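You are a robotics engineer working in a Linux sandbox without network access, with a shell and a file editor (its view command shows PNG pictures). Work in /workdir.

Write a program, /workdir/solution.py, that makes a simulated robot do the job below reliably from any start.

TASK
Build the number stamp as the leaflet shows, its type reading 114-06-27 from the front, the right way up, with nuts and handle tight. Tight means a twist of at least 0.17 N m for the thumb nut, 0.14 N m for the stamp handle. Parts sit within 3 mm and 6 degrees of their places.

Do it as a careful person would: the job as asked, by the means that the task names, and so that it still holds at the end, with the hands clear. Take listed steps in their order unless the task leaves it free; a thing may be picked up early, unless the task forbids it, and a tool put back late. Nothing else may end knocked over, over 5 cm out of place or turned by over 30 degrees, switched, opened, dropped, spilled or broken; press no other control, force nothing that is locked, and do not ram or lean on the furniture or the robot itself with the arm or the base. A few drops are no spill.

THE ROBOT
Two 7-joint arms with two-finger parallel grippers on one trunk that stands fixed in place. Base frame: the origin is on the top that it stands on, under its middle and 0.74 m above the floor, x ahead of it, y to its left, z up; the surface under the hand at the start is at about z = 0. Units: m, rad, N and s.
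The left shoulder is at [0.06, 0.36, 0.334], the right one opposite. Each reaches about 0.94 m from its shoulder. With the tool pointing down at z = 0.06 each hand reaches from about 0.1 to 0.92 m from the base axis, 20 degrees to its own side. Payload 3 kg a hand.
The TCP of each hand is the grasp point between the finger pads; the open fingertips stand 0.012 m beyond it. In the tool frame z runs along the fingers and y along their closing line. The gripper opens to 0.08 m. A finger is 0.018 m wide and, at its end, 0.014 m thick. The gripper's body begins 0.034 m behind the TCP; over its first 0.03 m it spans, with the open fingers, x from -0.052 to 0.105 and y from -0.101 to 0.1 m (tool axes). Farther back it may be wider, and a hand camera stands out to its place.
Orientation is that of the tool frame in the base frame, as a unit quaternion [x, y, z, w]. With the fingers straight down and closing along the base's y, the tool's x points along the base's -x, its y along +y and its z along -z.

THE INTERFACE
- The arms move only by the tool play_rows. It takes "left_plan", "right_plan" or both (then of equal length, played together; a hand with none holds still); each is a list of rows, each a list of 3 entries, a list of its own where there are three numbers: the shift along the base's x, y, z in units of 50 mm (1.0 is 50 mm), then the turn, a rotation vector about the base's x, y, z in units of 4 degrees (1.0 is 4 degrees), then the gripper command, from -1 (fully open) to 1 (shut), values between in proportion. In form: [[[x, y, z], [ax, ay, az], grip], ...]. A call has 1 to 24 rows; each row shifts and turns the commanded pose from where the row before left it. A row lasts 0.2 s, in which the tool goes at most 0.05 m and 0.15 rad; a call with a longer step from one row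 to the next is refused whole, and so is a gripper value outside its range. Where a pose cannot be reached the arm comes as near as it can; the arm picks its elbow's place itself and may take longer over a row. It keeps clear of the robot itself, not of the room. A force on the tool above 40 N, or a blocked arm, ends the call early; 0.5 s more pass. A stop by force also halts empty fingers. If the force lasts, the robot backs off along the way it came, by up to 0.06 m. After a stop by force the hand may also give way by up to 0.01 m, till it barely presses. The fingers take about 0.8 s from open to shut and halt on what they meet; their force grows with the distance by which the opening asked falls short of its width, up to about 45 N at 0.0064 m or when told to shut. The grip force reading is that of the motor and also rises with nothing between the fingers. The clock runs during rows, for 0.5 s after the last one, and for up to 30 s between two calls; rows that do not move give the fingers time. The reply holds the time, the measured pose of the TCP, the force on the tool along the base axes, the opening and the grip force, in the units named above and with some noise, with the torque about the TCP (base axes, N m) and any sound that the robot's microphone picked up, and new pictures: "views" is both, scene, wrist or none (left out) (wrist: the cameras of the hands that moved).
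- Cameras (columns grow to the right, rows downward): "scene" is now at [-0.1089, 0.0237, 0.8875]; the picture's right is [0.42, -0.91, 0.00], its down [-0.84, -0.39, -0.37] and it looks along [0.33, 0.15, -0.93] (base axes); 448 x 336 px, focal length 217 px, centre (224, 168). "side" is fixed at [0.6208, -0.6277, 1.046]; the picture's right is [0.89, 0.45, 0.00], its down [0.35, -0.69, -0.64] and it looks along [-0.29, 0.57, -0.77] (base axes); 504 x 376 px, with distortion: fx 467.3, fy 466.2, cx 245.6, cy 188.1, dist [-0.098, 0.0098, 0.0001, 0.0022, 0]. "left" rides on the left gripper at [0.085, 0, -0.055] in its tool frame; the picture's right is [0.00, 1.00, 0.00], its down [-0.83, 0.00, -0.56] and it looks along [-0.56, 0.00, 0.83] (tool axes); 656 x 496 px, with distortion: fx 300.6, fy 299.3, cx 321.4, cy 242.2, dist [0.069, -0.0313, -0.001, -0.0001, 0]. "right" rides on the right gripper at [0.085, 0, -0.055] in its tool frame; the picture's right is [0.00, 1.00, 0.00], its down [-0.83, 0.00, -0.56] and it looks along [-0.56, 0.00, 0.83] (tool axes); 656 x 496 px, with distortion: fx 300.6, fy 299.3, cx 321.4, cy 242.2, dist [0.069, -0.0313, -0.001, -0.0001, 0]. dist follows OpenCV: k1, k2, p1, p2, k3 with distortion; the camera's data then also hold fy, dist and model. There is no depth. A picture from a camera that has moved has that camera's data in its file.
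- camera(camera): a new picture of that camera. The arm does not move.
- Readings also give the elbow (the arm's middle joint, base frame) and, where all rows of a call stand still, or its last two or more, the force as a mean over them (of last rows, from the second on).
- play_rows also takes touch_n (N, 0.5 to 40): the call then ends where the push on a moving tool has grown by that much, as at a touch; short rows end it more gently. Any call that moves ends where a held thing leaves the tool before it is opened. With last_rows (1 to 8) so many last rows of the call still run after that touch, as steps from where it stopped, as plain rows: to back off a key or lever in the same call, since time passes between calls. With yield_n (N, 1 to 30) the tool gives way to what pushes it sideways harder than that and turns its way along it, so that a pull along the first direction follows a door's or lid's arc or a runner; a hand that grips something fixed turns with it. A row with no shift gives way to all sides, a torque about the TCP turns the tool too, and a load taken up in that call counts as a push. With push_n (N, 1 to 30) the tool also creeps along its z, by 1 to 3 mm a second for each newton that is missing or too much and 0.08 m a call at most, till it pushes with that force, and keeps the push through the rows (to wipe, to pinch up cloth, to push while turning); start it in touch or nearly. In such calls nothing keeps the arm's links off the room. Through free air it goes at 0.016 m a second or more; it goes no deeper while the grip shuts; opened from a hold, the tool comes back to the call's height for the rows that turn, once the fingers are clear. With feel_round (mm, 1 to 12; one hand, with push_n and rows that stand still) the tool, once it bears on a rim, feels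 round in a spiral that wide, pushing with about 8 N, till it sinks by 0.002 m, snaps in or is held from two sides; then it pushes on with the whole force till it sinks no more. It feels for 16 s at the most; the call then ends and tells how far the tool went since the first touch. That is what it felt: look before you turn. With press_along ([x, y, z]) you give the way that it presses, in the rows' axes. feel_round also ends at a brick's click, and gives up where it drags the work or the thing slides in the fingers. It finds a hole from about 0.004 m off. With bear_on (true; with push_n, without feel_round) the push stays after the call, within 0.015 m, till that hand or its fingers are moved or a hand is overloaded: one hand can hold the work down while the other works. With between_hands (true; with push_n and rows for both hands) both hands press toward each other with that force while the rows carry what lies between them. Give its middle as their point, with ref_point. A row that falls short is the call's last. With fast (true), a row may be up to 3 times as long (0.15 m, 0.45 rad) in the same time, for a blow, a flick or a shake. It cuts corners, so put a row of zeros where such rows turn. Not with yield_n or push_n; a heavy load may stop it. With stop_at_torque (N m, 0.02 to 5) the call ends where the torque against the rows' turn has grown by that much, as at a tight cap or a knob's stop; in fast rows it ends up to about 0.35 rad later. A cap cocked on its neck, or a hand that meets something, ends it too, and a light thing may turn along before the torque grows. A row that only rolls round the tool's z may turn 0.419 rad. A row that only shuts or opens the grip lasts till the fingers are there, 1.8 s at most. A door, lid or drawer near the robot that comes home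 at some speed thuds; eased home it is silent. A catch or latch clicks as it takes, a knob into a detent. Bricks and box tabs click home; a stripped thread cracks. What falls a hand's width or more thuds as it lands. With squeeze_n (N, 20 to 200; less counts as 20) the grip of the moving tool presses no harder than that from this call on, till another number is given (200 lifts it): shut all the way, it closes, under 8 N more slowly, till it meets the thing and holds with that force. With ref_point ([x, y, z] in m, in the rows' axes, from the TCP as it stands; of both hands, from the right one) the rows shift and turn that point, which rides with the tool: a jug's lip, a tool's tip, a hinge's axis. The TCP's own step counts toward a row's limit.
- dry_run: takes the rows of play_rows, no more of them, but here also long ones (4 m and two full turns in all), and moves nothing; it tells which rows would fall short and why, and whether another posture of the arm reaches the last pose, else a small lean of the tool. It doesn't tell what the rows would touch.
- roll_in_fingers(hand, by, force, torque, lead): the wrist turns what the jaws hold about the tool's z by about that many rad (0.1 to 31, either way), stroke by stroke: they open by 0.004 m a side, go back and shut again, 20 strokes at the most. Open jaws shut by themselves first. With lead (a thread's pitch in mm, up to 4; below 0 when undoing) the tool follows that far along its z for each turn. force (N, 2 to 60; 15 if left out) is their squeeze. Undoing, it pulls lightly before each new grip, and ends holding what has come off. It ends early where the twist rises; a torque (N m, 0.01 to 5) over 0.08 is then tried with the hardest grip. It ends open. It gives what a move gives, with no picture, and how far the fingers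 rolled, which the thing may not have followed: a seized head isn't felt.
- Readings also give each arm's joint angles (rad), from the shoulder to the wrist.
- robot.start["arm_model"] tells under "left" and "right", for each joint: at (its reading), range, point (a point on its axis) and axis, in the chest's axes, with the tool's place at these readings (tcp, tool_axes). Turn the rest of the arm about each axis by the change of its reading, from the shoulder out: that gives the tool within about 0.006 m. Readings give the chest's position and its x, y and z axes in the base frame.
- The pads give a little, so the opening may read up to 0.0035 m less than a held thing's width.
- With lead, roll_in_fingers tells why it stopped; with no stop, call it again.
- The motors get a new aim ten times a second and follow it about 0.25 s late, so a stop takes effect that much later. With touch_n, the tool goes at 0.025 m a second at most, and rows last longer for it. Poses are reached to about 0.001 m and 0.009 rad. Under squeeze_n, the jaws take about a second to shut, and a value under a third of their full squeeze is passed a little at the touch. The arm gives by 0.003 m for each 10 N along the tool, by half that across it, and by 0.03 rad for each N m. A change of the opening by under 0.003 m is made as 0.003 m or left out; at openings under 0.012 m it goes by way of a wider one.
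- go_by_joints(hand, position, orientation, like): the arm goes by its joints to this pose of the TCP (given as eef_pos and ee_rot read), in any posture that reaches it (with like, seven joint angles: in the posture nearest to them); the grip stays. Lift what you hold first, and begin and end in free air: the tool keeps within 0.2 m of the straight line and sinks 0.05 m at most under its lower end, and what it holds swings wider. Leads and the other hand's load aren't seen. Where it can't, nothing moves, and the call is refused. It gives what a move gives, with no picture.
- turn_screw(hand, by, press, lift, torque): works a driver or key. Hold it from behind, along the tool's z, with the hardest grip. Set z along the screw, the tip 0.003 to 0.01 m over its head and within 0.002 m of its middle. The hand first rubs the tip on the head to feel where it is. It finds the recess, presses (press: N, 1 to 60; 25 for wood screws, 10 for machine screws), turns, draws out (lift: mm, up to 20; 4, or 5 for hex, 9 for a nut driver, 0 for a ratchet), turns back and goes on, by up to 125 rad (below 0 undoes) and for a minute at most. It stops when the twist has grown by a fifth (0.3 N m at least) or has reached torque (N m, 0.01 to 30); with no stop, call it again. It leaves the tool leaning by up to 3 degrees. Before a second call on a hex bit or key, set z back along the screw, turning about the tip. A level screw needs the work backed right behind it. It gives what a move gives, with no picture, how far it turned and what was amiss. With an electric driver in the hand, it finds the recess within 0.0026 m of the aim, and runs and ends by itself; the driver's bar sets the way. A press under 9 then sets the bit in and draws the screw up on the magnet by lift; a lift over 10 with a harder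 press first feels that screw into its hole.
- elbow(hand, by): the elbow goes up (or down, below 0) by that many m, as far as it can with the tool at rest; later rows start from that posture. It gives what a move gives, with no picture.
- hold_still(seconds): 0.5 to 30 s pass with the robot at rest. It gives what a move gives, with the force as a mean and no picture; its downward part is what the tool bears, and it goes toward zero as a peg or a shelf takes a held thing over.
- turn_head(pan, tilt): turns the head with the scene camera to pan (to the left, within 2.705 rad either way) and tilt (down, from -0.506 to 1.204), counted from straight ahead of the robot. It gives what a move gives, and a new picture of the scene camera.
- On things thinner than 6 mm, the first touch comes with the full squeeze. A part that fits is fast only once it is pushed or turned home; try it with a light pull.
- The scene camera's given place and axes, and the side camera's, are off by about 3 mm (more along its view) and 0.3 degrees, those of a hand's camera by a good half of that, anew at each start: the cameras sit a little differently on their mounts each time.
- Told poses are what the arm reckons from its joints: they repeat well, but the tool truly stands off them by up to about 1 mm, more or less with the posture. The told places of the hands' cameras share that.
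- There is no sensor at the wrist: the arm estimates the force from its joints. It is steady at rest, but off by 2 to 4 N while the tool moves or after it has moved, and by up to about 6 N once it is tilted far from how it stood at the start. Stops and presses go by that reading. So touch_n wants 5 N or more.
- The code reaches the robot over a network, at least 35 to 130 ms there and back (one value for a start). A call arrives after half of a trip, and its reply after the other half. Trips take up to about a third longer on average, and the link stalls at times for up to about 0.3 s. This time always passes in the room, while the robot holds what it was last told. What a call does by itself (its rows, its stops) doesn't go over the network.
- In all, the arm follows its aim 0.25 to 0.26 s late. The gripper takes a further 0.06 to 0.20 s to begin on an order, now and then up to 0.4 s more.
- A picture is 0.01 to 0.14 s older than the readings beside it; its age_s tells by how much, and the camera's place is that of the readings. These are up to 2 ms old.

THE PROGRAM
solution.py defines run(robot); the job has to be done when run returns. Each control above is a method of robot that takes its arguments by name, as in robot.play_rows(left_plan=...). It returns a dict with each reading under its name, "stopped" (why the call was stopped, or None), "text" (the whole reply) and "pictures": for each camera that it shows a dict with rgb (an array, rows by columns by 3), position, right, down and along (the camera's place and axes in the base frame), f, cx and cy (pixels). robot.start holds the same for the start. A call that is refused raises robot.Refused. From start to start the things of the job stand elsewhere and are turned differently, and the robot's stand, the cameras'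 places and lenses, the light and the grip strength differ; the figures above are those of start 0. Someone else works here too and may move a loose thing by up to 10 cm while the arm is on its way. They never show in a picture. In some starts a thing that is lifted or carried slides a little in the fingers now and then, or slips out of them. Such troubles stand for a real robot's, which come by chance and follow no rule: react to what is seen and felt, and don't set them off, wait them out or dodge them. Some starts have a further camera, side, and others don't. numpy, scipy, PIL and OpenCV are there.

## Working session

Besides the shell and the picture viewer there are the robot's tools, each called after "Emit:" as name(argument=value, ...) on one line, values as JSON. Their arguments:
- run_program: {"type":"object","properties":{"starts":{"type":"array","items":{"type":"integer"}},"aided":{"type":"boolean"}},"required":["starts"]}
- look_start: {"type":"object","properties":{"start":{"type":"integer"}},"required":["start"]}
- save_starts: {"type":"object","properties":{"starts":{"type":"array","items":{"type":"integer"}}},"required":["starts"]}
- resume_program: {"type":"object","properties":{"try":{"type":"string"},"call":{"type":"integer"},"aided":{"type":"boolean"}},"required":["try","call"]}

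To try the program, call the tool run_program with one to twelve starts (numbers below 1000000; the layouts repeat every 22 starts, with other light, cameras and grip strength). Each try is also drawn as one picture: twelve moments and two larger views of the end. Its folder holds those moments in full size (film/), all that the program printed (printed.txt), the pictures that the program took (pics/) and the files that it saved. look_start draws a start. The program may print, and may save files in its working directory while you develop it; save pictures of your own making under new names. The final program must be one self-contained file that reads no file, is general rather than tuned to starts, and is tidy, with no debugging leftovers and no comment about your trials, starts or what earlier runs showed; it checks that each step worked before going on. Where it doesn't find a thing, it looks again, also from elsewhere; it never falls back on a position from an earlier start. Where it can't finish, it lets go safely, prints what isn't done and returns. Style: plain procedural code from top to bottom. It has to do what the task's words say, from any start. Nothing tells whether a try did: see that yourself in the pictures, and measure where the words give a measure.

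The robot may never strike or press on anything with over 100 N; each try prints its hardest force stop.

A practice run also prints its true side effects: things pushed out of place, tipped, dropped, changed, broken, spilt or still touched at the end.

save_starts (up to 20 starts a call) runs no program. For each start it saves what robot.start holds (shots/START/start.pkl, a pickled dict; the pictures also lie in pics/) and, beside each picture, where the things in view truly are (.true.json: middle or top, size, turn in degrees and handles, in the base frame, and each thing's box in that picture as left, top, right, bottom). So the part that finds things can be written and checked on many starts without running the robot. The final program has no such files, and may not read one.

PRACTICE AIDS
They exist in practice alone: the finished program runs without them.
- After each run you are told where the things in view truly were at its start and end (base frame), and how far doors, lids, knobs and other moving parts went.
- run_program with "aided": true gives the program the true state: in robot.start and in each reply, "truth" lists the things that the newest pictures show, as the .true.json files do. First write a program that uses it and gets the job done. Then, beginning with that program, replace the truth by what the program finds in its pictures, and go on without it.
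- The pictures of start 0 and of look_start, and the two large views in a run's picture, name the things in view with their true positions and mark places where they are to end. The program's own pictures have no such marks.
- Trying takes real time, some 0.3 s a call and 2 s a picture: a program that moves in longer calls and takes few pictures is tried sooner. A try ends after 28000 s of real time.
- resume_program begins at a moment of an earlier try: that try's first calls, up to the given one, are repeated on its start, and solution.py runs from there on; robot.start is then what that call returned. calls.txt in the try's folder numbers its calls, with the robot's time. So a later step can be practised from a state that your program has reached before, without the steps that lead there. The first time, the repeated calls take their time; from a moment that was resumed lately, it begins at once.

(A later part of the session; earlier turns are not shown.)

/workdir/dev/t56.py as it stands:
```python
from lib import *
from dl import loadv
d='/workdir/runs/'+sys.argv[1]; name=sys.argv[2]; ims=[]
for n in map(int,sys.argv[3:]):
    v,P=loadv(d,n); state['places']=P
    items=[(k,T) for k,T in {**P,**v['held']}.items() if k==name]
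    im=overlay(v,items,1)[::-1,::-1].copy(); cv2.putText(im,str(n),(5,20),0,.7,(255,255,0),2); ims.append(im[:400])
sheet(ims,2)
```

```bash
cd /workdir/dev && ls && wc -l p*.py && python t56.py 045_start126 cover 86 87 88 89
```

```text
chk.py
dbg.py
dl.py
e1.py
e2.py
e3.py
e4.py
e5.py
explib.py
final.py
fitcol.py
geo.py
kin0.py
kin1.py
lib.py
mk.sh
mont.py
p1_base.py
p2_motion.py
p3_vision.py
p4_parts.py
p5_find.py
p5b_hunt.py
p6_plan.py
p7_do.py
p8_hand.py
p9_job.py
resid.py
s.sh
show.py
sm.sh
t.sh
t1.py
t10.py
t11.py
t12.py
t13.py
t14.py
t15.py
t16.py
t17.py
t18.py
t19.py
t2.py
t20.py
t21.py
t22.py
t23.py
t24.py
t25.py
t26.py
t27.py
t28.py
t29.py
t3.py
t30.py
t31.py
t32.py
t33.py
t34.py
t35.py
t36.py
t37.py
t38.py
t39.py
t4.py
t40.py
t41.py
t42.py
t43.py
t44.py
t45.py
t46.py
t47.py
t48.py
t49.py
t5.py
t50.py
t51.py
t52.py
t53.py
t54.py
t55.py
t56.py
t57.py
t58.py
t59.py
t6.py
t60.py
t61.py
t62.py
t63.py
t64.py
t65.py
t66.py
t67.py
t68.py
t7.py
t8.py
t9.py
top.py
tr.sh
vis0.py
vw.py
x1.py
x10.py
x11.py
x12.py
x13.py
x2.py
x3.py
x4.py
x5.py
x6.py
x7.py
x8.py
x9.py
xlib.py
xs.py
  215 p1_base.py
  247 p2_motion.py
  156 p3_vision.py
  175 p4_parts.py
  180 p5_find.py
  172 p5b_hunt.py
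  240 p6_plan.py
  150 p7_do.py
  303 p8_hand.py
  132 p9_job.py
 1970 total
```

View /tmp/m.png

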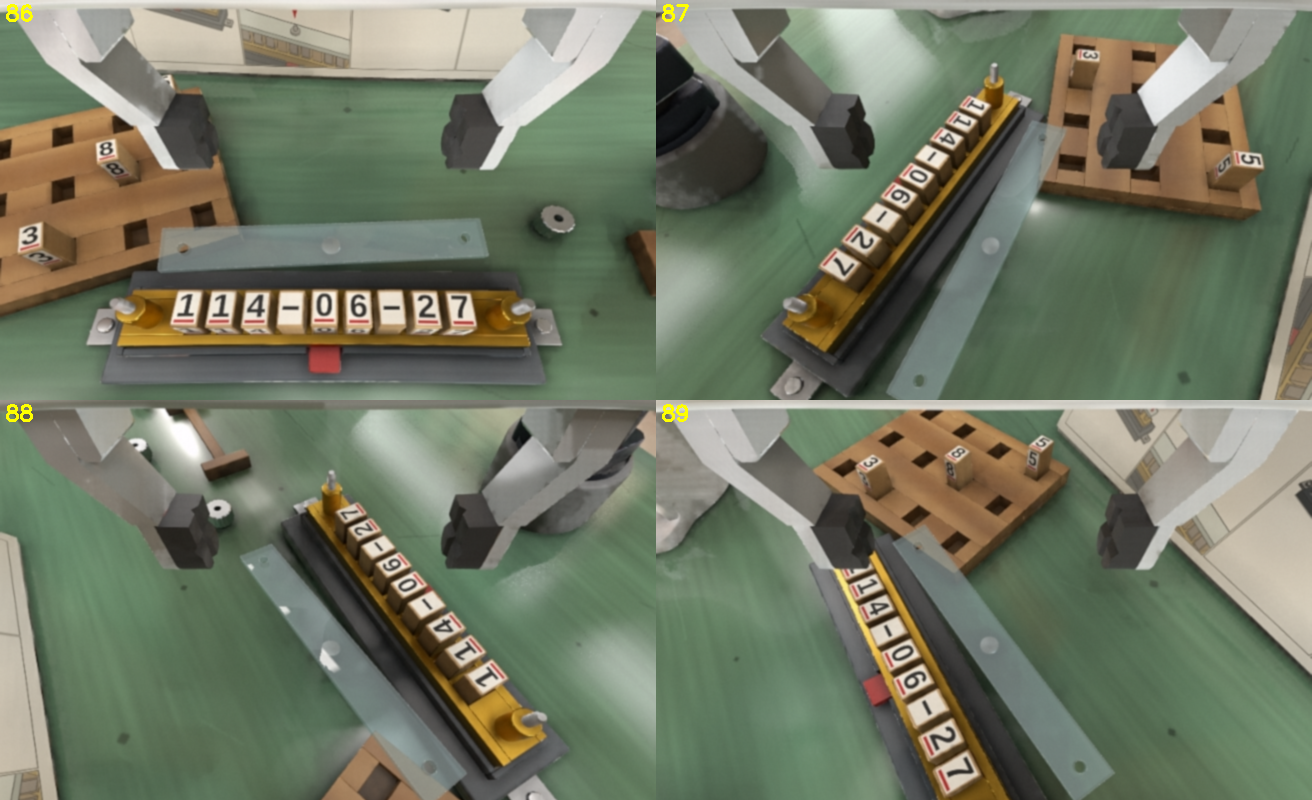

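```bash
cd /workdir/dev && cat p1_base.py p2_motion.py
```

```text
"""Builds the number stamp: frame into the jig, nine type, cover, two thumb nuts, handle.

Lengths are in mm and angles in rad. A pose is a 4 x 4 matrix; a box is the matrix that maps the
cube from -1 to 1 onto it. A part's x runs along its length and its -y points to its front.
"""
import functools
import itertools

import cv2
import numpy as np
from numpy.linalg import inv, norm
from scipy.interpolate import CubicSpline
from scipy.sparse.csgraph import dijkstra
from scipy.spatial.transform import Rotation

state = {}


# ---------------------------------------------------------------- geometry

def spin(axis, angles):
    c, s = np.cos(angles), np.sin(angles)
    i, j = (axis + 1) % 3, (axis + 2) % 3
    M = np.zeros(np.shape(angles) + (4, 4)) + np.eye(4)
    M[..., i, i] = M[..., j, j] = c
    M[..., j, i], M[..., i, j] = s, -s
    return M


def place(x=0.0, y=0.0, z=0.0, yaw=0.0):
    T = spin(2, yaw)
    T[:3, 3] = x, y, z
    return T


def nudge(step):
    """The pose made of a shift and a rotation vector, or such poses for many steps."""
    T = spin(2, 0 * step[..., 0])
    T[..., :3, 3] = step[..., :3]
    T[..., :3, :3] = Rotation.from_rotvec(step[..., 3:].reshape(-1, 3)).as_matrix().reshape(T[..., :3, :3].shape)
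    return T


def difference(start, goal):
    """The shift and the rotation vector, in base axes, that lead from one pose to another."""
    turn = Rotation.from_matrix(goal[:3, :3] @ start[:3, :3].T).as_rotvec()
    return goal[:3, 3] - start[:3, 3], turn


def carry(T, points):
    return np.asarray(points, float) @ T[:3, :3].T + T[:3, 3]


def yaw_of(T):
    return np.arctan2(T[1, 0], T[0, 0])


def lean_of(T):
    return np.arccos(np.clip(T[2, 2], -1, 1))


def raised(T, height):
    return place(z=height) @ T


def boxes(*spans):
    """Boxes from spans given as x0, x1, y0, y1, z0, z1."""
    ends = np.array(spans, float).reshape(-1, 3, 2)
    M = np.zeros((len(ends), 4, 4)) + np.eye(4)
    M[:, :3, 3] = ends.mean(2)
    M[:, [0, 1, 2], [0, 1, 2]] = np.abs(np.diff(ends)[..., 0]) / 2
    return M


def corners(solids):
    cube = np.array(list(itertools.product((-1, 1), (-1, 1), (-1, 1), (1,))), float)
    return (cube @ np.swapaxes(solids, -1, -2))[..., :3]


def lowest(solids):
    return (solids[..., 2, 3] - np.abs(solids[..., 2, :3]).sum(-1)).min(-1)


def point_gap(points, solids):
    """Each point's distance from the nearest box."""
    gap = np.full(points.shape[:-1], np.inf)
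    for solid in solids:
        half = norm(solid[:3, :3], axis=0)
        outside = np.maximum(np.abs((points - solid[:3, 3]) @ (solid[:3, :3] / half)) - half, 0)
        gap = np.minimum(gap, norm(outside, axis=-1))
    return gap


def box_gap(moving, solids, enough=30.0):
    """For each set of moving boxes, its least separation from the fixed boxes, up to enough."""
    flat = moving.reshape(-1, 4, 4)
    gap = np.full(len(flat), enough)
    reach = norm(flat[:, :3, :3], axis=(1, 2))
    for solid in solids:
        near = point_gap(flat[:, :3, 3], [solid]) < reach + enough
        A = np.swapaxes(flat[near, :3, :3], 1, 2)
        B = np.broadcast_to(solid[:3, :3].T, A.shape)
        axes = np.concatenate([A, B, np.cross(A[:, :, None], B[:, None] + 1e-6).reshape(-1, 9, 3)], 1)
        axes = axes / (norm(axes, axis=2, keepdims=True) + 1e-12)
        apart = np.abs(axes @ (flat[near, :3, 3] - solid[:3, 3])[..., None])[..., 0]
        apart -= np.abs(axes @ np.swapaxes(np.concatenate([A, B], 1), 1, 2)).sum(2)
        gap[near] = np.minimum(gap[near], apart.max(1))
    return gap.reshape(moving.shape[:-2]).min(-1)


# ---------------------------------------------------------------- the arms

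OTHER = {"left": "right", "right": "left"}
MIRROR = {"left": -1.0, "right": 1.0}
JOINT_MIN = np.array([-2.862, -1.728, -2.862, 0.105, -2.862, -0.576, -3.648])
JOINT_MAX = np.array([2.862, 1.728, 2.862, 3.037, 2.862, 3.124, 2.077])
PARKED = np.array([0.0, -0.9, 0.0, 1.9, 0.0, 1.7, -0.3])
UPPER_ARM, ELBOW, FOREARM, WRIST, TOOL = 316.0, 82.5, 384.0, 88.0, 207.0
FINGERTIP = 12.0
DOWN = spin(1, np.pi)
BALLS = np.array([  # link, x, y, z, radius
    (0, 0, -75, 0, 56), (0, 0, -25, -40, 60), (0, 0, 0, -110, 60), (0, 0, 0, -170, 60),
    (1, 0, 30, 0, 56), (1, 0, 80, 0, 56), (1, 0, 20, 60, 60), (1, 0, 0, 120, 60), (1, 0, 0, 170, 60),
    (2, 0, 0, -80, 60), (2, 80, 45, 0, 62), (3, 0, -45, 0, 62), (3, -80, 0, 80, 60),
    (4, 0, 0, -220, 60), (4, 0, 50, -180, 45), (4, 0, 80, -130, 35), (4, 0, 90, -80, 35),
    (4, 0, 30, 0, 55), (4, 0, 82, 0, 50), (5, 0, -9, 0, 50), (5, -85, 0, -35, 47), (5, -85, 0, 5, 47),
    (6, 0, 0, -137, 47), (6, 0, 0, -75, 45), (6, 0, 65, -105, 36), (6, 0, -65, -105, 36),
    (6, 0, 75, -60, 30), (6, 0, -75, -60, 30), (6, 82, 0, -60, 30), (6, 0, 38, -10, 22), (6, 0, -38, -10, 22)])
LINK, RADIUS = BALLS[:, 0], BALLS[:, 4]
MAST = np.array([(0, 0, 35, 55), (0, 0, 95, 45), (-60, 0, 110, 35), (25, 0, 110, 32)]
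                + [(20 - 0.21 * z, 0, z, 24) for z in range(150, 900, 40)])


def shoulder(hand):
    return np.array([60.0, -360.0 * MIRROR[hand], 334.0])


def link_poses(hand, Q):
    """The poses of the seven links for each row of joint angles; the last one is the tool's."""
    Q = np.atleast_2d(Q)
    steps = [shoulder(hand), (0, 0, 0), (0, 0, UPPER_ARM), (ELBOW, 0, 0), (-ELBOW, 0, FOREARM), (0, 0, 0),
             (-WRIST, 0, TOOL)]
    T, chain = np.eye(4), []
    for k, step in enumerate(steps):
        T = T @ place(*step) @ (spin(1, Q[:, k]) if k % 2 else spin(2, MIRROR[hand] * Q[:, k]))
        chain.append(T)
    return np.stack(chain, 1)


def postures(hand, T):
    """All joint angles that put the tool at a pose, sampled over the last joint's range."""
    s = MIRROR[hand]
    q7 = np.linspace(JOINT_MIN[6], JOINT_MAX[6], 160)
    wrist = T @ spin(2, -s * q7) @ place(WRIST, 0, -TOOL)
    reach = np.einsum("nji,nj->ni", wrist[:, :3, :3], wrist[:, :3, 3] - shoulder(hand))
    upper, fore = np.hypot(UPPER_ARM, ELBOW), np.hypot(FOREARM, ELBOW)
    with np.errstate(invalid="ignore"):
        q4 = np.arccos(((reach ** 2).sum(1) - upper ** 2 - fore ** 2) / (2 * upper * fore))
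        q4 += np.arctan2(ELBOW, UPPER_ARM) + np.arctan2(ELBOW, FOREARM)
        seen = spin(1, -q4)[:, :3, :3] @ [ELBOW, 0, UPPER_ARM] + [-ELBOW, 0, FOREARM]
        spread = np.arccos(seen[:, 2] / np.hypot(reach[:, 0], reach[:, 2]))
    found = []
    for bend, flip in itertools.product((1, -1), (1, -1)):
        q6 = (bend * spread - np.arctan2(reach[:, 0], reach[:, 2]) + 1.5) % (2 * np.pi) - 1.5
        w = np.einsum("nij,nj->ni", spin(1, q6)[:, :3, :3], reach) * np.sign(seen[:, :1])
        q5 = np.arctan2(-w[:, 1], w[:, 0])
        R = wrist @ spin(1, -q6) @ spin(2, -q5) @ spin(1, -q4)
        q1 = np.arctan2(flip * R[:, 1, 2], flip * R[:, 0, 2])
        q2 = flip * np.arccos(np.clip(R[:, 2, 2], -1, 1))
        q3 = np.arctan2(flip * R[:, 2, 1], -flip * R[:, 2, 0])
        found.append(np.stack([s * q1, q2, s * q3, q4, s * q5, q6, q7], 1))
    Q = np.concatenate(found)
    return Q[np.all((Q > JOINT_MIN + 0.02) & (Q < JOINT_MAX - 0.02), axis=1)]


def ball_centres(links):
    own = links[:, LINK]
    return np.einsum("nkij,kj->nki", own[..., :3, :3], BALLS[:, 1:4]) + own[..., :3, 3]


def foot_balls(hand):
    x, y, _ = shoulder(hand)
    return np.array([(x, y, 50, 80), (x - 90, y, 50, 75)])


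def arm_balls(hand, q):
    return np.vstack([np.c_[ball_centres(link_poses(hand, q))[0], RADIUS], foot_balls(hand)])


def ball_gap(centres, radii, others):
    gaps = norm(centres[:, :, None] - others[..., None, :, :3], axis=3) - radii[:, None] - others[..., None, :, 3]
    return gaps.min((1, 2))


def arm_room(hand, Q, solids, other_q=PARKED):
    """By how much each posture exceeds the distances to keep from the robot, the bench and the boxes."""
    centres = ball_centres(link_poses(hand, Q))
    outer, inner, arm = LINK >= 4, LINK <= 1, (LINK >= 2) & (BALLS[:, 3] < -100) | (LINK >= 2) & (LINK <= 5)
    own = np.concatenate([centres[:, inner], np.broadcast_to(RADIUS[inner, None], (len(centres), inner.sum(), 1))], 2)
    return np.min([
        ball_gap(centres[:, ~inner], RADIUS[~inner], arm_balls(OTHER[hand], other_q)) - 42,
        ball_gap(centres[:, ~inner], RADIUS[~inner], MAST) - 20,
        ball_gap(centres[:, outer], RADIUS[outer], own) - 44,
        ball_gap(centres[:, outer], RADIUS[outer], foot_balls(hand)) - 15,
        (np.minimum(point_gap(centres[:, arm], solids), centres[:, arm, 2]) - RADIUS[arm]).min(1) - 15], axis=0)


def finger_boxes(opening, stroke=0.0, margin=0.0):
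    """The room that the fingers take from an opening on to one that is wider by the stroke."""
    return boxes(*[(-width - margin, width + margin, s * opening / 2, s * ((opening + stroke) / 2 + thickness + margin), z0, z1)
                   for s in (1, -1)
                   for width, thickness, z0, z1 in ((9, 15, -7, FINGERTIP), (10.5, 22, -17, -7), (12, 28, -34, -17))])


BODY = boxes((-26, 26, -102, 102, -130, -34), (-53, 45, -45, 45, -130, -43), (45, 107, -22, 22, -95, -46))


# ---------------------------------------------------------------- moving

ROLL_STEP = 0.4  # how far the tool rolls about its axis in a row
LOOSE_TOP = 50.0  # whatever lies on the bench is lower than this
ROOM = boxes((670, 900, -1200, 1200, -100, 1200), (-300, 900, 800, 1200, 0, 290), (-300, 900, -1200, -800, 0, 290))
UNSEEN_LEAFLET = boxes((360, 720, -700, 700, 0, 272))


def call(name, **arguments):
    """Calls the robot and keeps its reply. A part that has left the fingers is noted as missing there."""
    reading = state["reading"] = getattr(state["robot"], name)(**arguments)
    for hand, (part, in_hand) in list(state["held"].items()):
        if opening(hand) < 2 or "held thing" in (reading["stopped"] or ""):
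            trace("LOST", part, opening(hand), tool_pose(hand)[:3, 3])
            state["missing"][part] = tool_pose(hand) @ in_hand
            del state["held"][hand]
    return reading


def tool_pose(hand):
    T = place(*1000 * np.array(state["reading"][hand + "_eef_pos"]))
    T[:3, :3] = Rotation.from_quat(state["reading"][hand + "_ee_rot"]).as_matrix()
    return T


def joints(hand):
    return np.array(state["reading"][hand + "_joint angles"], float)


def opening(hand):
    return 1000 * state["reading"][hand + "_opening"]


def rows_to(hand, goal, pace):
    shift, turn = difference(tool_pose(hand), goal)
    count = int(max(1, np.ceil(norm(shift) / pace), np.ceil(norm(turn) / 0.12)))
    return [[list(shift / count / 50), list(np.degrees(turn) / count / 4), state["grip"][hand]]] * count


def glide(hand, goal, pace=20.0, **options):
    """Moves the tool straight to a pose, by pace mm a row. Tells whether nothing stopped it."""
    rows = rows_to(hand, goal, pace)
    for first in range(0, len(rows), 24):
        if call("play_rows", **{hand + "_plan": rows[first:first + 24]}, **options)["stopped"]:
            return False
    return True


def in_reach(hand, rows):
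    return "fall short" not in state["robot"].dry_run(**{hand + "_plan": rows[:24]})["text"]


def stand(hand, count, **options):
    return call("play_rows", **{hand + "_plan": [[[0, 0, 0], [0, 0, 0], state["grip"][hand]]] * count}, **options)


def set_jaws(hand, width, **options):
    state["grip"][hand] = float(np.clip(1 - width / 40, -1, 1))
    stand(hand, 2, **options)


def obstacles(*left_out):
    solids = [ROOM] if "leaflet" in state["places"] else [ROOM, UNSEEN_LEAFLET]
    solids += [T @ shape(name)["solids"] for name, T in state["places"].items() if name not in left_out]
    return np.concatenate(solids)


def tool_solids(hand):
    solids = [BODY, finger_boxes(opening(hand))]
    if hand in state["held"]:
        name, in_hand = state["held"][hand]
        solids.append(in_hand @ shape(name)["solids"])
    return np.concatenate(solids)


def roomy_postures(hand, T, solids):
    """The postures at a pose that keep their distances, and what each costs."""
    Q = postures(hand, T)
    elbow = link_poses(hand, Q)[:, 3]
    cramped = np.maximum(0.45 - np.minimum(Q - JOINT_MIN, JOINT_MAX - Q), 0)
    cost = (np.abs(elbow[:, 2, 1]) + 5 * (cramped ** 2).sum(1) + 0.1 * np.abs(Q[:, 2])
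            + 0.5 * np.maximum(np.abs(Q[:, 4]) - 1.6, 0) + (650 - elbow[:, 2, 3]) / 400)
    order = np.argsort(cost)[:90:2]
    Q, cost = Q[order], cost[order]
    room = arm_room(hand, Q, solids) if len(Q) else cost
    return Q[room > -8], (cost + 0.03 * np.maximum(25 - room, 0) + 0.15 * np.maximum(6 - room, 0))[room > -8]


def postures_along(hand, poses, solids):
    """The roomy postures at the first pose from which the arm can go on through the others, with their costs."""
    Q, cost = roomy_postures(hand, poses[0], solids)
    if len(Q) and len(poses) > 1:
        onward, onward_cost = postures_along(hand, poses[1:], solids)
        apart = np.abs(Q[:, None] - onward).max(2)
        cost = (cost + np.where(apart < 0.7, onward_cost + apart, np.inf).min(1, initial=np.inf)) / 2
    return Q[cost < np.inf], cost[cost < np.inf]


def stroke_rows(hand, Q, way, solids):
    """From each posture, by how many rows the tool can roll about its axis while all joints share the motion."""
    path = [np.atleast_2d(Q)]
    for _ in range(12):
        links = link_poses(hand, path[-1])
        axes = np.where(np.arange(7)[:, None] % 2, links[..., :3, 1], MIRROR[hand] * links[..., :3, 2])
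        motions = np.concatenate([axes, np.cross(axes, links[:, 6:, :3, 3] - links[..., :3, 3]) / 1000], 2)
        path.append(path[-1] + way * ROLL_STEP * (links[:, 6:, :3, 2] @ np.linalg.pinv(motions)[:, :3])[:, 0])
    path = np.array(path)
    spare = np.minimum(path - JOINT_MIN, JOINT_MAX - path)
    room = arm_room(hand, path.reshape(-1, 7), solids).reshape(len(path), -1)
    free = (spare > np.minimum([0.17] * 6 + [0.3], spare[0] - 0.002)).all(2) & (room > np.minimum(-8, room[0] - 1))
    return np.cumprod(free[1:], 0).sum(0)


def detour(Q, q):
    """What it costs to go from one posture to another."""
    return ((Q - q) ** 2) @ [0.06, 0.06, 0.06, 0.06, 0.1, 0.1, 0.01]


def clearances(hand, Q, solids):
    """For each posture, what is spare over the bench, beside the boxes, from the robot, for the arm and in a long part's tilt."""
    tools, carried = link_poses(hand, Q)[:, 6], tool_solids(hand)
    moving = tools[:, None] @ carried
    robot = np.vstack([MAST, arm_balls(OTHER[hand], joints(OTHER[hand])), arm_balls(hand, PARKED)[[2, 3, -2, -1]]])
    robot_seen = np.einsum("nij,kj->nki", inv(tools)[:, :3], np.c_[robot[:, :3], np.ones(len(robot))])
    name, in_hand = state["held"].get(hand, (None, np.eye(4)))
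    return np.array([lowest(moving) - LOOSE_TOP - 8, box_gap(moving, solids) - 15,
                     (point_gap(robot_seen, carried) - robot[:, 3]).min(1) - 15,
                     arm_room(hand, Q, solids, joints(OTHER[hand])),
                     ((tools @ in_hand)[:, 2, 2] - 0.93) * 200 * (name in ("frame", "cover"))])


def leg_is_free(hand, q0, q1, solids):
    """Whether the straight way through joint space keeps as clear of everything as its ends do."""
    Q = np.linspace(q0, q1, 4 + int(np.abs(q1 - q0).max() / 0.04))
    points = link_poses(hand, Q)[:, 6, :3, 3]
    if norm(points - np.linspace(points[0], points[-1], len(Q)), axis=1).max() > 170:
        return False
    if points[:, 2].min() < min(points[0, 2], points[-1, 2]) - 35:
        return False
    return all(room.min() >= min(0, room[0] - 3, room[-1] - 3) for room in clearances(hand, Q, solids))


def waypoints(hand, start, goal, solids):
    """Postures through which a route might lead: above its ends, in the open and scattered between."""
    found = [[swing, -0.3, 0, 2.25, 0, 1.19, start[6] + share * (goal[6] - start[6])]
             for swing, share in itertools.product((-0.5, 0.2, 0.8), (0, 0.5, 1))]
    for q in (start, goal):
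        T = link_poses(hand, q)[0, 6]
        for shift in ((0, 0, 40), (0, 0, 100), (0, 0, 180), (60, 0, 60), (80, 0, 150), (-60, 0, 150)):
            Q = postures(hand, place(*shift) @ T)
            found += list(Q[np.argsort(norm(Q - q, axis=1))[:1]])
    T = link_poses(hand, start)[0, 6]
    shift, turn = difference(T, link_poses(hand, goal)[0, 6])
    for share, way_round in itertools.product((0.25, 0.5, 0.75), (turn, turn - 2 * np.pi * turn / (norm(turn) + 1e-9))):
        Q = postures(hand, place(*T[:3, 3] + share * shift) @ nudge(np.r_[0, 0, 20, share * way_round]) @ place(*-T[:3, 3]) @ T)
        found += list(Q[np.argsort(norm(Q - start - share * (goal - start), axis=1))[:1]])
    chance = np.random.default_rng(0)
    scattered = start + chance.uniform(0, 1, (400, 1)) * (goal - start) + chance.normal(0, 0.3, (400, 7))
    scattered = np.clip(scattered, JOINT_MIN + 0.1, JOINT_MAX - 0.1)
    Q = np.vstack([found, scattered[link_poses(hand, scattered)[:, 6, 2, 3] > 130]])
    return Q[clearances(hand, Q, solids).min(0) > -4][:70]


def free_route(hand, goal, barred):
    """The shortest chain of free legs to a posture, leaving out the legs that are barred, or None."""
    start, solids = joints(hand), obstacles()
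    if not barred and leg_is_free(hand, start, goal, solids):
        return [goal]
    nodes = np.vstack([start, goal, waypoints(hand, start, goal, solids)])
    heights = link_poses(hand, nodes)[:, 6, 2, 3] / 1000
    lengths = np.abs(nodes[:, None] - nodes).max(2) + 0.5 + heights + heights[:, None]
    for a, b in barred:
        lengths[np.ix_(norm(nodes - a, axis=1) < 0.15, norm(nodes - b, axis=1) < 0.15)] = np.inf
    free = set()
    for _ in range(400):
        before, route = dijkstra(lengths, indices=0, return_predecessors=True)[1], [1]
        if before[1] < 0:
            break
        while route[0]:
            route.insert(0, before[route[0]])
        for leg in zip(route, route[1:]):
            if leg not in free and not leg_is_free(hand, *nodes[list(leg)], solids):
                lengths[leg] = np.inf
                break
            free.add(leg)
        else:
            return nodes[route[1:]]
    return None


def swing(hand, q, halvings=4):
    """Goes one leg by the joints. What the robot refuses is gone in halves, and a short rest by rows."""
    T = link_poses(hand, q)[0, 6]
    try:
        return not call("go_by_joints", hand=hand, position=list(T[:3, 3] / 1000), like=list(q),
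                        orientation=list(Rotation.from_matrix(T[:3, :3]).as_quat()))["stopped"]
    except state["robot"].Refused:
        trace("refused", hand, joints(hand).round(2), q.round(2), tool_pose(hand)[:3, 3].round(), T[:3, 3].round())
        if np.abs(q - joints(hand)).max() > 0.5:
            return halvings > 0 and swing(hand, (joints(hand) + q) / 2, halvings - 1) and swing(hand, q, halvings - 1)
    return in_reach(hand, rows_to(hand, T, 20)) and glide(hand, T) and np.abs(q - joints(hand)).max() < 0.5


def travel(hand, goal):
    """Takes the arm to these joint angles round all that is known. Tells whether it got there."""
    if goal is not PARKED and state["parked"][OTHER[hand]] is False:
        park(OTHER[hand])
    state["parked"][hand] = False
    barred = []
    for _ in range(3):
        route = free_route(hand, goal, barred)
        if route is None:
            trace("no route", hand, joints(hand).round(2), goal.round(2))
            return False
        for q in route:
            if not swing(hand, q):
                barred.append((joints(hand), q))
                break
        else:
            return True
        if state["reading"]["stopped"]:
            break
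    return False


def go_to(hand, T):
    Q, cost = roomy_postures(hand, T, obstacles())
    if not len(Q) or box_gap(T @ tool_solids(hand), obstacles()) < 15:
        return False
    return travel(hand, Q[np.argmin(cost + detour(Q, joints(hand)) / 2)])


def rise(hand, height=LOOSE_TOP + 14):
    """Lifts the tool straight up till it and what it holds are above this height and clear of all else."""
    T = tool_pose(hand)
    lifts = np.arange(0.0, 130, 5)
    moving = np.array([raised(T, lift) for lift in lifts])[:, None] @ tool_solids(hand)
    clear = (lowest(moving) >= height) & (box_gap(moving, obstacles()) >= 12)
    if not clear[0]:
        glide(hand, raised(T, lifts[clear.argmax()] if clear.any() else 80), 15.0)


def park(hand):
    rise(hand)
    state["parked"][hand] = travel(hand, PARKED)
```

```bash
cd /workdir/dev && cat p6_plan.py p7_do.py
```

```text
# ---------------------------------------------------------------- choosing grasps

TILTS = np.radians([0, 10, -10, 20, -20, 30, -30, 40, -40, 50, 60])
ACROSS, LENGTHWISE, ROUND = (0, 180), (90, 270), range(0, 360, 20)
ALONG = (0, 25, -25, 50, -50, 75, -75, 100, -100)
HOLDS = {  # the turns of the jaws in degrees, the width between them, places along the part, the fingertips' height, cost
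    "frame": [(ACROSS, 32, ALONG[:3], 2, 0), (ACROSS, 32, ALONG[:3], 7.5, 0.1)],
    "end": [(ACROSS, 32, (STUD, -STUD), 7.5, 0), (LENGTHWISE, 14.6, (STUD, -STUD), 17, 0.3)],
    "type": [(ACROSS, 20, [0], 19, 0), (ACROSS, 20, [0], 25, 0.8), (LENGTHWISE, 14, [0], 19, 1.5), (LENGTHWISE, 14, [0], 25, 2.3)],
    "cover": [(ACROSS, 30, ALONG, -5, 0), (ACROSS, 30, ALONG, 0.5, 0.2), (range(0, 360, 30), 6, [0], 8.8, 5)],
    "nut": [(ROUND, 23, [0], 2.5, 0)],
    "handle": [(ROUND, 30, [0], 16, 0)],
}
TIPPING = {  # holds, as height and widths across y and x; the leans in degrees at which a part may be let go, best first
    "type": ([(29, 20, 14), (18, 20, 14), (9, 20, 14)], (0, 8, 90, 110, 130, 180)),
    "nut": ([(9.5, 23, 23), (6, 23, 23), (13, 23, 23)], (0, 12, 24, 90, 100, 110, 180)),
    "handle": ([(28, 30, 30), (5, 18, 18)], (0, 8, 75, 90, 105, 180)),
}


def is_fallen(name, T):
    return lean_of(T) > {"frame": 0.3, "cover": 0.9}.get(name, 0.2)


def jaw_turns(name, T):
    """The turns about a fallen part's axis at which the jaws can be set on it."""
    if kind(name) == "type":
        return np.radians([0, 90, 180, 270])
    return np.arctan2(T[2, 1], T[2, 0]) + np.radians(range(0, 360, 180 if lean_of(T) < 2.8 else 45))


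def clears_bench(tools, width):
    return (lowest(tools[:, None] @ BODY) > 3) & (lowest(tools[:, None] @ finger_boxes(width, 6)) > 0.2)


def grasps(name, T):
    """The ways to hold a part that has a pose, cheapest first: cost, the tool's pose in the part's axes, width."""
    found = []
    if is_fallen(name, T):
        middle, half = extent(name)
        pivots = [(place(z=z, yaw=turn), widths[k % 2]) for z, *widths in TIPPING[kind(name)][0] for k, turn in enumerate(jaw_turns(name, T))]
        pivots += [(place(*middle + T[:3, :3].T @ np.cross(T[:3, 2], [0, 0, aside])) @ spin(0, roll), 2 * half[2])
                   for roll in (np.pi / 2, -np.pi / 2) for aside in (0, 4, -4)]
        for (pivot, width), back in itertools.product(pivots, range(0, 11, 2)):
            holds = pivot @ spin(1, np.radians(range(0, 360, 4))) @ DOWN @ place(z=-back)
            for G in holds[((T @ holds)[:, 2, 2] < -0.5) & (np.abs((T @ holds)[:, 2, 1]) < 0.5) & clears_bench(T @ holds, width)]:
                found.append((0.15 * (back + norm(pivot[:2, 3])) + 0.5 * lean_of(T @ G @ DOWN) + 3 * (T @ G)[2, 1] ** 2, G, width))
    else:
        for yaws, width, places, floor, cost in HOLDS[kind(name)]:
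            cost += np.clip(30 * abs(T[2, 1]) - 4.5, 0, 7) * (name == "cover" and width > 10)
            for yaw, x, tilt in itertools.product(yaws, places, TILTS):
                G = place(x, 0, floor + FINGERTIP * np.cos(tilt) + 9 * abs(np.sin(tilt)), np.radians(yaw))
                G = G @ place(9 * np.sin(tilt) * (kind(name) == "nut")) @ spin(1, tilt) @ DOWN
                found.append((cost + (x / 55) ** 2 + 2 * abs(tilt) + 2 * tilt ** 2, G, width))
    return sorted(found, key=lambda grasp: grasp[0])


def as_gripped(name, T, width):
    """The pose to which a grasp refers: level jaws take a canted cover at its lower edge, unless they go for its stud."""
    if name != "cover" or width < 10:
        return T
    roll = np.arcsin(T[2, 1])
    return raised(T @ spin(0, -roll), -min(15 * abs(np.sin(roll)), T[2, 3]))


def hover_above(tool, carried, solids):
    """The pose straight above a tool pose at which the hand and what it carries are free to travel."""
    lifts = np.arange(30.0, 130, 10)
    moving = np.array([raised(tool, lift) for lift in lifts])[:, None] @ carried
    clear = (lowest(moving) >= LOOSE_TOP + 12) & (box_gap(moving, solids) >= 16)
    return raised(tool, lifts[clear.argmax()] if clear.any() else 70)


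def access(name, hand, T, G, width, drops=(0,), onward=()):
    """How a hand can come to hold a part at a pose: least cost, postures above it, jaws' opening, drop, way out."""
    solids = obstacles(name)
    near = solids[np.array([point_gap(T[:3, 3], [solid]) for solid in solids]) < 260]
    for drop, (spare, margin) in itertools.product(drops, ((16, 3), (10, 1.5), (6, 1))):
        tool = raised(T, drop) @ G
        out = -tool[:3, 2] if name == "frame" and is_fallen(name, T) else np.array([0, 0, 1.0])
        path = np.array([place(*lift * out) @ tool for lift in (0, 15, 30)])[:, None]
        fingers, body = path @ finger_boxes(width, spare, margin), path @ BODY
        if (box_gap(fingers, near).min() > 0.2 and lowest(tool @ finger_boxes(width, spare)) > 0.2 and lowest(body).min() > 3
                and box_gap(body, np.concatenate([near, raised(T, drop) @ shape(name)["solids"]])).min() > 3
                and box_gap(path[:2] @ finger_boxes(width + spare), raised(T, drop) @ shape(name)["screens"]).min() > 0.2
                and box_gap(G @ finger_boxes(width + 2, spare), shape(name)["screens"]) > 0):
            carried = np.concatenate([BODY, finger_boxes(width + spare), inv(G) @ shape(name)["solids"]])
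            Q, costs = postures_along(hand, [hover_above(place(*20 * out[:2]) @ tool, carried, near), tool, *onward], solids)
            costs = costs + (16 - spare) / 15 + drop / 10
            return {"cost": costs.min(initial=np.inf), "Q": Q, "costs": costs, "jaws": width + spare, "drop": drop, "out": out}
    return {"cost": np.inf}


def is_barred(barred, hand, tool):
    """Whether this hand has failed at about this pose before."""
    return any(norm(shift) < 20 and norm(turn) < 0.4 for h, T in barred if h == hand for shift, turn in [difference(T, tool)])


def for_screwing(hand, way):
    """A way to a seat, kept to the postures that leave the wrist room for long strokes."""
    if way["cost"] < np.inf:
        best = np.argsort(way["costs"])[:24:2]
        rows = sum(stroke_rows(hand, way["Q"][best], turn, obstacles()) for turn in (1, -1))
        costs = way["costs"][best] + np.where(rows >= 4, np.maximum(12 - rows, 0) / 5, np.inf)
        way = {**way, "Q": way["Q"][best], "costs": costs, "cost": costs.min()}
    return way


def plan_move(name, T, goals, barred=(), limit=12.0, drops=(0,), plumb=False):
    """The cheapest way for one hand to take a part from a pose to one of the goals, or None."""
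    best, known, goals = None, {}, np.array(goals)
    for (cost, G, width), hand in itertools.product(grasps(name, T), OTHER):
        if cost + 0.6 > limit:
            break
        tool = as_gripped(name, T, width) @ G
        fitting = goals[clears_bench(raised(goals @ G, max(drops)), width) & (np.abs((goals @ G)[:, 2, 1]) < 0.05)]
        if not len(fitting) or plumb and G[2, 2] > -0.999 or is_barred(barred, hand, tool):
            continue
        taking = access(name, hand, as_gripped(name, T, width), G, width)
        for goal in fitting if cost + taking["cost"] + 0.3 < limit else []:
            key = hand, width, (np.round(goal @ G, 1) + 0).tobytes()
            if key not in known:
                way = access(name, hand, goal, G, width, drops)
                known[key] = for_screwing(hand, way) if plumb else way
                known[key]["cost"] += np.inf if is_barred(barred, hand, goal @ G) else 0
            putting = known[key]
            if cost + taking["cost"] + putting["cost"] < limit:
                totals = cost + taking["costs"][:, None] + putting["costs"] + detour(putting["Q"], taking["Q"][:, None])
                if totals.min() < limit:
                    limit = totals.min() - 0.1
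                    best = {"hand": hand, "G": G, "width": width, "start": T, "goal": goal, "take": taking, "put": putting,
                            "q": taking["Q"][totals.min(1).argmin()], "cost": limit}
    return best


def free_spots(name):
    """Bare places on the bench where a part can be set down, the handiest first."""
    spots = [place(x, y, 0, -np.pi / 2) for x in range(200, 461, 20) for y in range(-400, 401, 20)]
    room = box_gap(np.array(spots)[:, None] @ shape(name)["solids"], obstacles(name), 60.0)
    handy = np.array([np.hypot(T[0, 3] - 370, T[1, 3] / 2) for T in spots]) - 5 * room
    found = []
    for k in np.argsort(handy):
        if room[k] > 22 and all(norm(spots[k][:2, 3] - T[:2, 3]) > 70 for T in found):
            found.append(spots[k])
    return found[:8]


def laid(name, spot, attitude):
    """The pose in which a part touches the bench at a spot when it has this attitude."""
    T = attitude.copy()
    T[:3, 3] = spot[:3, 3] - T[:3, :3] @ (extent(name)[0] * [0, 0, 1])
    return raised(T, -lowest(T @ shape(name)["screens"]))


def plan_relay(name, T, goals, barred, plumb):
    """A way to stand a part on the bench, at a place from which it can go on to one of the goals, or None."""
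    for spot in free_spots(name):
        turned_spots = [spot @ spin(2, yaw) for yaw in np.radians(range(0, 360, 30 if kind(name) == "type" else 180))]
        turned_spots = [P for P in turned_spots if plan_move(name, P, goals, limit=5, plumb=plumb)]
        plan = turned_spots and plan_move(name, T, turned_spots, barred)
        if plan:
            return plan
    return None


def plan_tipping(name, T, barred):
    """A way to turn a fallen part about the line between the jaws till it stands on the bench, or else lies there, or None."""
    for lean, spot in itertools.product(np.radians(TIPPING[kind(name)][1]), free_spots(name)[:5]):
        if lean < 1 or lean < lean_of(T) + 0.35 and norm(spot[:2, 3] - T[:2, 3]) > 50:
            attitudes = [spin(2, yaw) @ spin(1, lean) @ spin(2, -turn) for yaw in np.radians(range(0, 360, 30)) for turn in jaw_turns(name, T)]
            plan = plan_move(name, T, [laid(name, spot, attitude) for attitude in attitudes], barred, 8, (0, 3))
            if plan:
                return plan
    return None


def guiding(hand, G, width, path, cost, solids):
    """The plan for leading the frame along a path on the bench by one grasp. Its cost is infinite if that can't be done."""
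    moving = (path @ G)[:, None] @ np.concatenate([BODY, finger_boxes(width, 10)])
    if box_gap(moving, solids).min() > 2:
        way = access("frame", hand, path[0], G, width, onward=path[2::2] @ G)
        if way["cost"] < np.inf:
            return {"hand": hand, "G": G, "width": width, "take": way, "put": way, "path": path, "goal": path[-1],
                    "q": way["Q"][way["costs"].argmin()], "cost": cost + way["cost"]}
    return {"cost": np.inf}


def trail(T, end, heading, length):
    """The poses, 20 mm apart, of the frame as it trails behind an end that is pulled in a straight line."""
    start = carry(T, [end, 0, 0])
    angle = yaw_of(spin(2, -heading) @ T @ spin(2, np.pi * (end < 0)))
    return np.array([place(*start, heading) @ place(gone, yaw=2 * np.arctan(np.tan(angle / 2) * np.exp(-gone / 150)))
                     @ place(-abs(end)) @ spin(2, np.pi * (end < 0)) for gone in range(0, length + 1, 20)])


def plan_drag(T, goals, barred):
    """A way to pull the frame, which is too heavy to lift by an end, to where its middle can be gripped, or None."""
    solids, posts = obstacles("frame"), np.vstack([MAST[:1], foot_balls("left"), foot_balls("right")])
    best = {"cost": np.inf}
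    for length, end, heading in itertools.product((80, 140, 200, 260), (STUD, -STUD), np.radians(range(0, 360, 20))):
        path = trail(T, end, heading, length)
        swept = path[1:, None] @ shape("frame")["solids"]
        if (length / 200 > best["cost"] or box_gap(swept, solids).min() < 6 or path[:, 0, 3].min() < min(T[0, 3], 60) - 10
                or (point_gap(posts[:, :3] * [1, 1, 0], swept[:, 0]) < posts[:, 3] + 6).any()):
            continue
        onward = plan_move("frame", path[-1], goals, limit=min(4, best["cost"] - length / 200))
        for (cost, G, width), hand in itertools.product(grasps("end", T) if onward else [], OTHER):
            cost += length / 200 + onward["cost"] - 3
            if G[0, 3] == end and cost < best["cost"] and not is_barred(barred, hand, T @ G):
                best = min(best, guiding(hand, G, width, path, cost, solids), key=lambda plan: plan["cost"])
    return best if "path" in best else None


def rolling(T, lean, solids):
    """The poses of the frame as it is rolled about its length, over whatever is in the way, till it has this lean."""
    roll = np.arctan2(T[2, 1], T[2, 2])
    path, lifts = [T], np.arange(40.0, -30, -1)
    for angle in np.linspace(0, np.sign(roll) * lean - roll, 9)[1:]:
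        P = place(*15 * angle * np.cross(T[:3, 0], [0, 0, 1])) @ T @ place(z=7) @ spin(0, angle) @ place(z=-7)
        moving = np.array([raised(P, lift) for lift in lifts])[:, None] @ shape("frame")["solids"]
        path.append(raised(P, lifts[np.argmax((lowest(moving) < 0) | (box_gap(moving, solids, 1.0) < 0))] + 1.5))


def plan_roll(T, barred):
    """A way to roll the fallen frame by one of its posts till it drops back onto its bottom, or None."""
    solids, ways = obstacles("frame"), []
    for lean in np.arange(0, min(lean_of(T) - 0.2, 1.0), 0.3):
        path = rolling(T, lean, solids)
        for end, z, side, tilt, back in itertools.product((STUD, -STUD), (26, 29, 32), (1, -1), range(0, 360, 6), (0, 4, 8)):
            G = place(end, 0, z, side * np.pi / 2) @ spin(1, np.radians(tilt)) @ DOWN @ place(z=-back)
            if (path @ G)[:, 2, 2].max() < -0.45 and clears_bench(path @ G, 14.6).all():
                ways.append((lean + (z - 26 + back) / 10 + ((path @ G)[[0, -1], 2, 0] ** 2).sum(), G, path))
    best = {"cost": np.inf}
    for (cost, G, path), hand in itertools.product(sorted(ways, key=lambda way: way[0]), OTHER):
        if cost + 1 < best["cost"] and not is_barred(barred, hand, T @ G):
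            best = min(best, guiding(hand, G, 14.6, path, cost, solids), key=lambda plan: plan["cost"])
    return best if "path" in best else None


# ---------------------------------------------------------------- looking round

SURVEY = {"left": [(230, 480, 400), (380, 300, 430), (380, 60, 430), (200, 150, 400)],
          "right": [(230, -480, 400), (380, -300, 430), (200, -170, 400)]}
CONVINCING = {"type": 0.7, "nut": 1.1, "handle": 2.0, "frame": 1.0, "cover": 0.8}  # scores that only the part itself gets
THINGS = ("leaflet", "jig", "rack", "frame", "rest", "cover", "handle", "nut 1", "nut 2")


def looking_at(x, y, distance, yaw=0.0, slant=0.0):
    """The tool's pose that points its camera at a place on the bench."""
    return place(x, y, 0, yaw) @ spin(1, -slant) @ place(z=distance) @ spin(1, 0.598) @ DOWN @ place(-85, 0, 55)


def clear_the_way():
    for hand in OTHER:
        T = tool_pose(hand)
        glide(hand, raised(T, max(0, 345 - T[2, 3])))
        glide(hand, place(min(0, 480 - T[0, 3])) @ tool_pose(hand))
    for hand in sorted(OTHER, key=lambda h: tool_pose(h)[1, 3] * MIRROR[h]):
        park(hand)


def calibrate(hand):
    views = []
    for width in (16, 46, 80):
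        set_jaws(hand, width)
        views.append(look(hand))
    state["mount"][hand], met = camera_mount(views)
    state["calibrated"].add(hand)
    trace("mount", hand, state["mount"][hand][:3, 3], met)


def view_from(hand, T):
    """A list with the view from a pose of the tool, empty if the hand can't get there."""
    if not go_to(hand, T):
        return []
    if hand not in state["calibrated"]:
        calibrate(hand)
    if opening(hand) < 75:
        set_jaws(hand, 80)
    return [look(hand)]


def wide_views():
    hands = sorted(SURVEY, key=lambda hand: bool(state["parked"][hand]))
    return [view for hand in hands for point in SURVEY[hand] for view in view_from(hand, looking_at(*point))]


def close_views(point, count=3):
    """Views down on a place from near by and from different sides, with whichever hand gets there."""
    x, y = np.clip(point[:2], (130, -640), (480, 640))
    hands = sorted(OTHER, key=lambda h: y * MIRROR[h] + 150 * bool(state["parked"][h]))
    views = []
    for (distance, slant), hand, yaw in itertools.product(((225, 0.42), (300, 0.7), (340, 0.25)), hands, (0, 120, -120, 60, -60, 180)):
        if len(views) < count:
            views += view_from(hand, looking_at(x, y, distance, np.radians(yaw), slant))
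    return views


def middle_of(name, T):
    return carry(T, extent(name)[0])


def note(name, T):
    """Keeps a thing's pose; the fronts of the jig and the rack are the sides that face the robot."""
    state["places"][name] = T @ spin(2, np.pi * (name in ("jig", "rack") and T[1, 0] > 0))
    state["missing"].pop(name, None)


def lose(name):
    state["missing"][name] = state["places"].pop(name)


def read_rack(views):
    """Notes the type that stand in the rack's pockets, with their signs."""
    for k, pocket in enumerate(POCKETS):
        name = f"type {k}"
        if name not in state["taken"]:
            T, _ = fit(name, views, state["places"]["rack"] @ pocket, (3, 3, 0, 0, 0, 0), (2, 2, 0, 0, 0, 0.03))
            sign, match, T = read_label(views, T)
            trace("type", k, sign, round(match, 2))
            if match > 0.55:
                note(name, T)
                state["signs"][name] = sign
            elif name in state["places"]:
                lose(name)


def survey():
    """Finds the things on the bench. What doesn't show at first is looked for from elsewhere."""
    views = wide_views()
    state["bench"] = bench_region(views)
    for name in THINGS:
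        T = find(name, views, state["bench"])
        if T is not None:
            note(name, T)
    for name in ("jig", "rack", "frame", "cover", "handle", "nut 1", "nut 2"):
        if name not in state["places"] and not locate(name):
            return name
    read_rack(close_views(state["places"]["rack"][:3, 3], 2) or views)
    return None


def search_places(name):
    """Sets of views, each with the region that it covers: round where a part was last, then everywhere."""
    if name in state["missing"]:
        last = middle_of(name, state["missing"][name])
        yield close_views(last), region_about(last, 170)
    yield wide_views(), state["bench"]
    for point in itertools.product((400, 230), (0, 280, -280, 540, -540)):
        yield close_views(point, 2), region_about(point, 190)


def inspect(name, T):
    """Looks closely where a part seems to be. Gives how sure it is to be there, 1 being just enough, and its pose."""
    point = middle_of(name, T)
    views = close_views(point, 4)
    if not views:
        return 0.0, T
    found = hunt(name, views, region_about(point, extent(name)[1].max() + 15))[:2]
    fits = [(score, *polish(name, views, P)) for score, P in found if score >= found[0][0] - 0.2]
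    score, T, met = max(fits, key=lambda fitted: fitted[0] + fitted[2])
    misses = sum(norm(middle_of(name, T) - miss) < 15 for miss in state["misses"])
    trace("inspect", name, [v["n"] for v in views], score, float(met), middle_of(name, T), np.degrees(lean_of(T)), misses, "TRUE", true_near(name, T))
    return score / CONVINCING[kind(name)] * min(met / 0.6, 1) * 0.8 ** misses, T


def locate(name):
    """Looks for a thing till it is found. Tells whether it was."""
    best, best_pose = 0.0, None
    for stage, (views, region) in enumerate(search_places(name)):
        if name in ("jig", "rack") or kind(name) == "type" and name not in state["taken"]:
            holder = "jig" if name == "jig" else "rack"
            T = find(holder, views, region)
            if T is not None:
                note(holder, T)
                read_rack(views * (holder == "rack"))
            if name in state["places"]:
                return True
        found = hunt(name, views, region)[:3] if views and kind(name) in CONVINCING else []
        trace("hunt", name, stage, [v["n"] for v in views], [(round(score, 2), middle_of(name, T).round()) for score, T in found])
        for score, T in found:
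            if best < 1.3 and score > 0.5 * CONVINCING[kind(name)]:
                best, best_pose = max((best, best_pose), inspect(name, T), key=lambda found: found[0])
        if best > (1.3, 1.0, 0.85)[min(stage, 2)]:
            note(name, best_pose)
            return True
    return False
```

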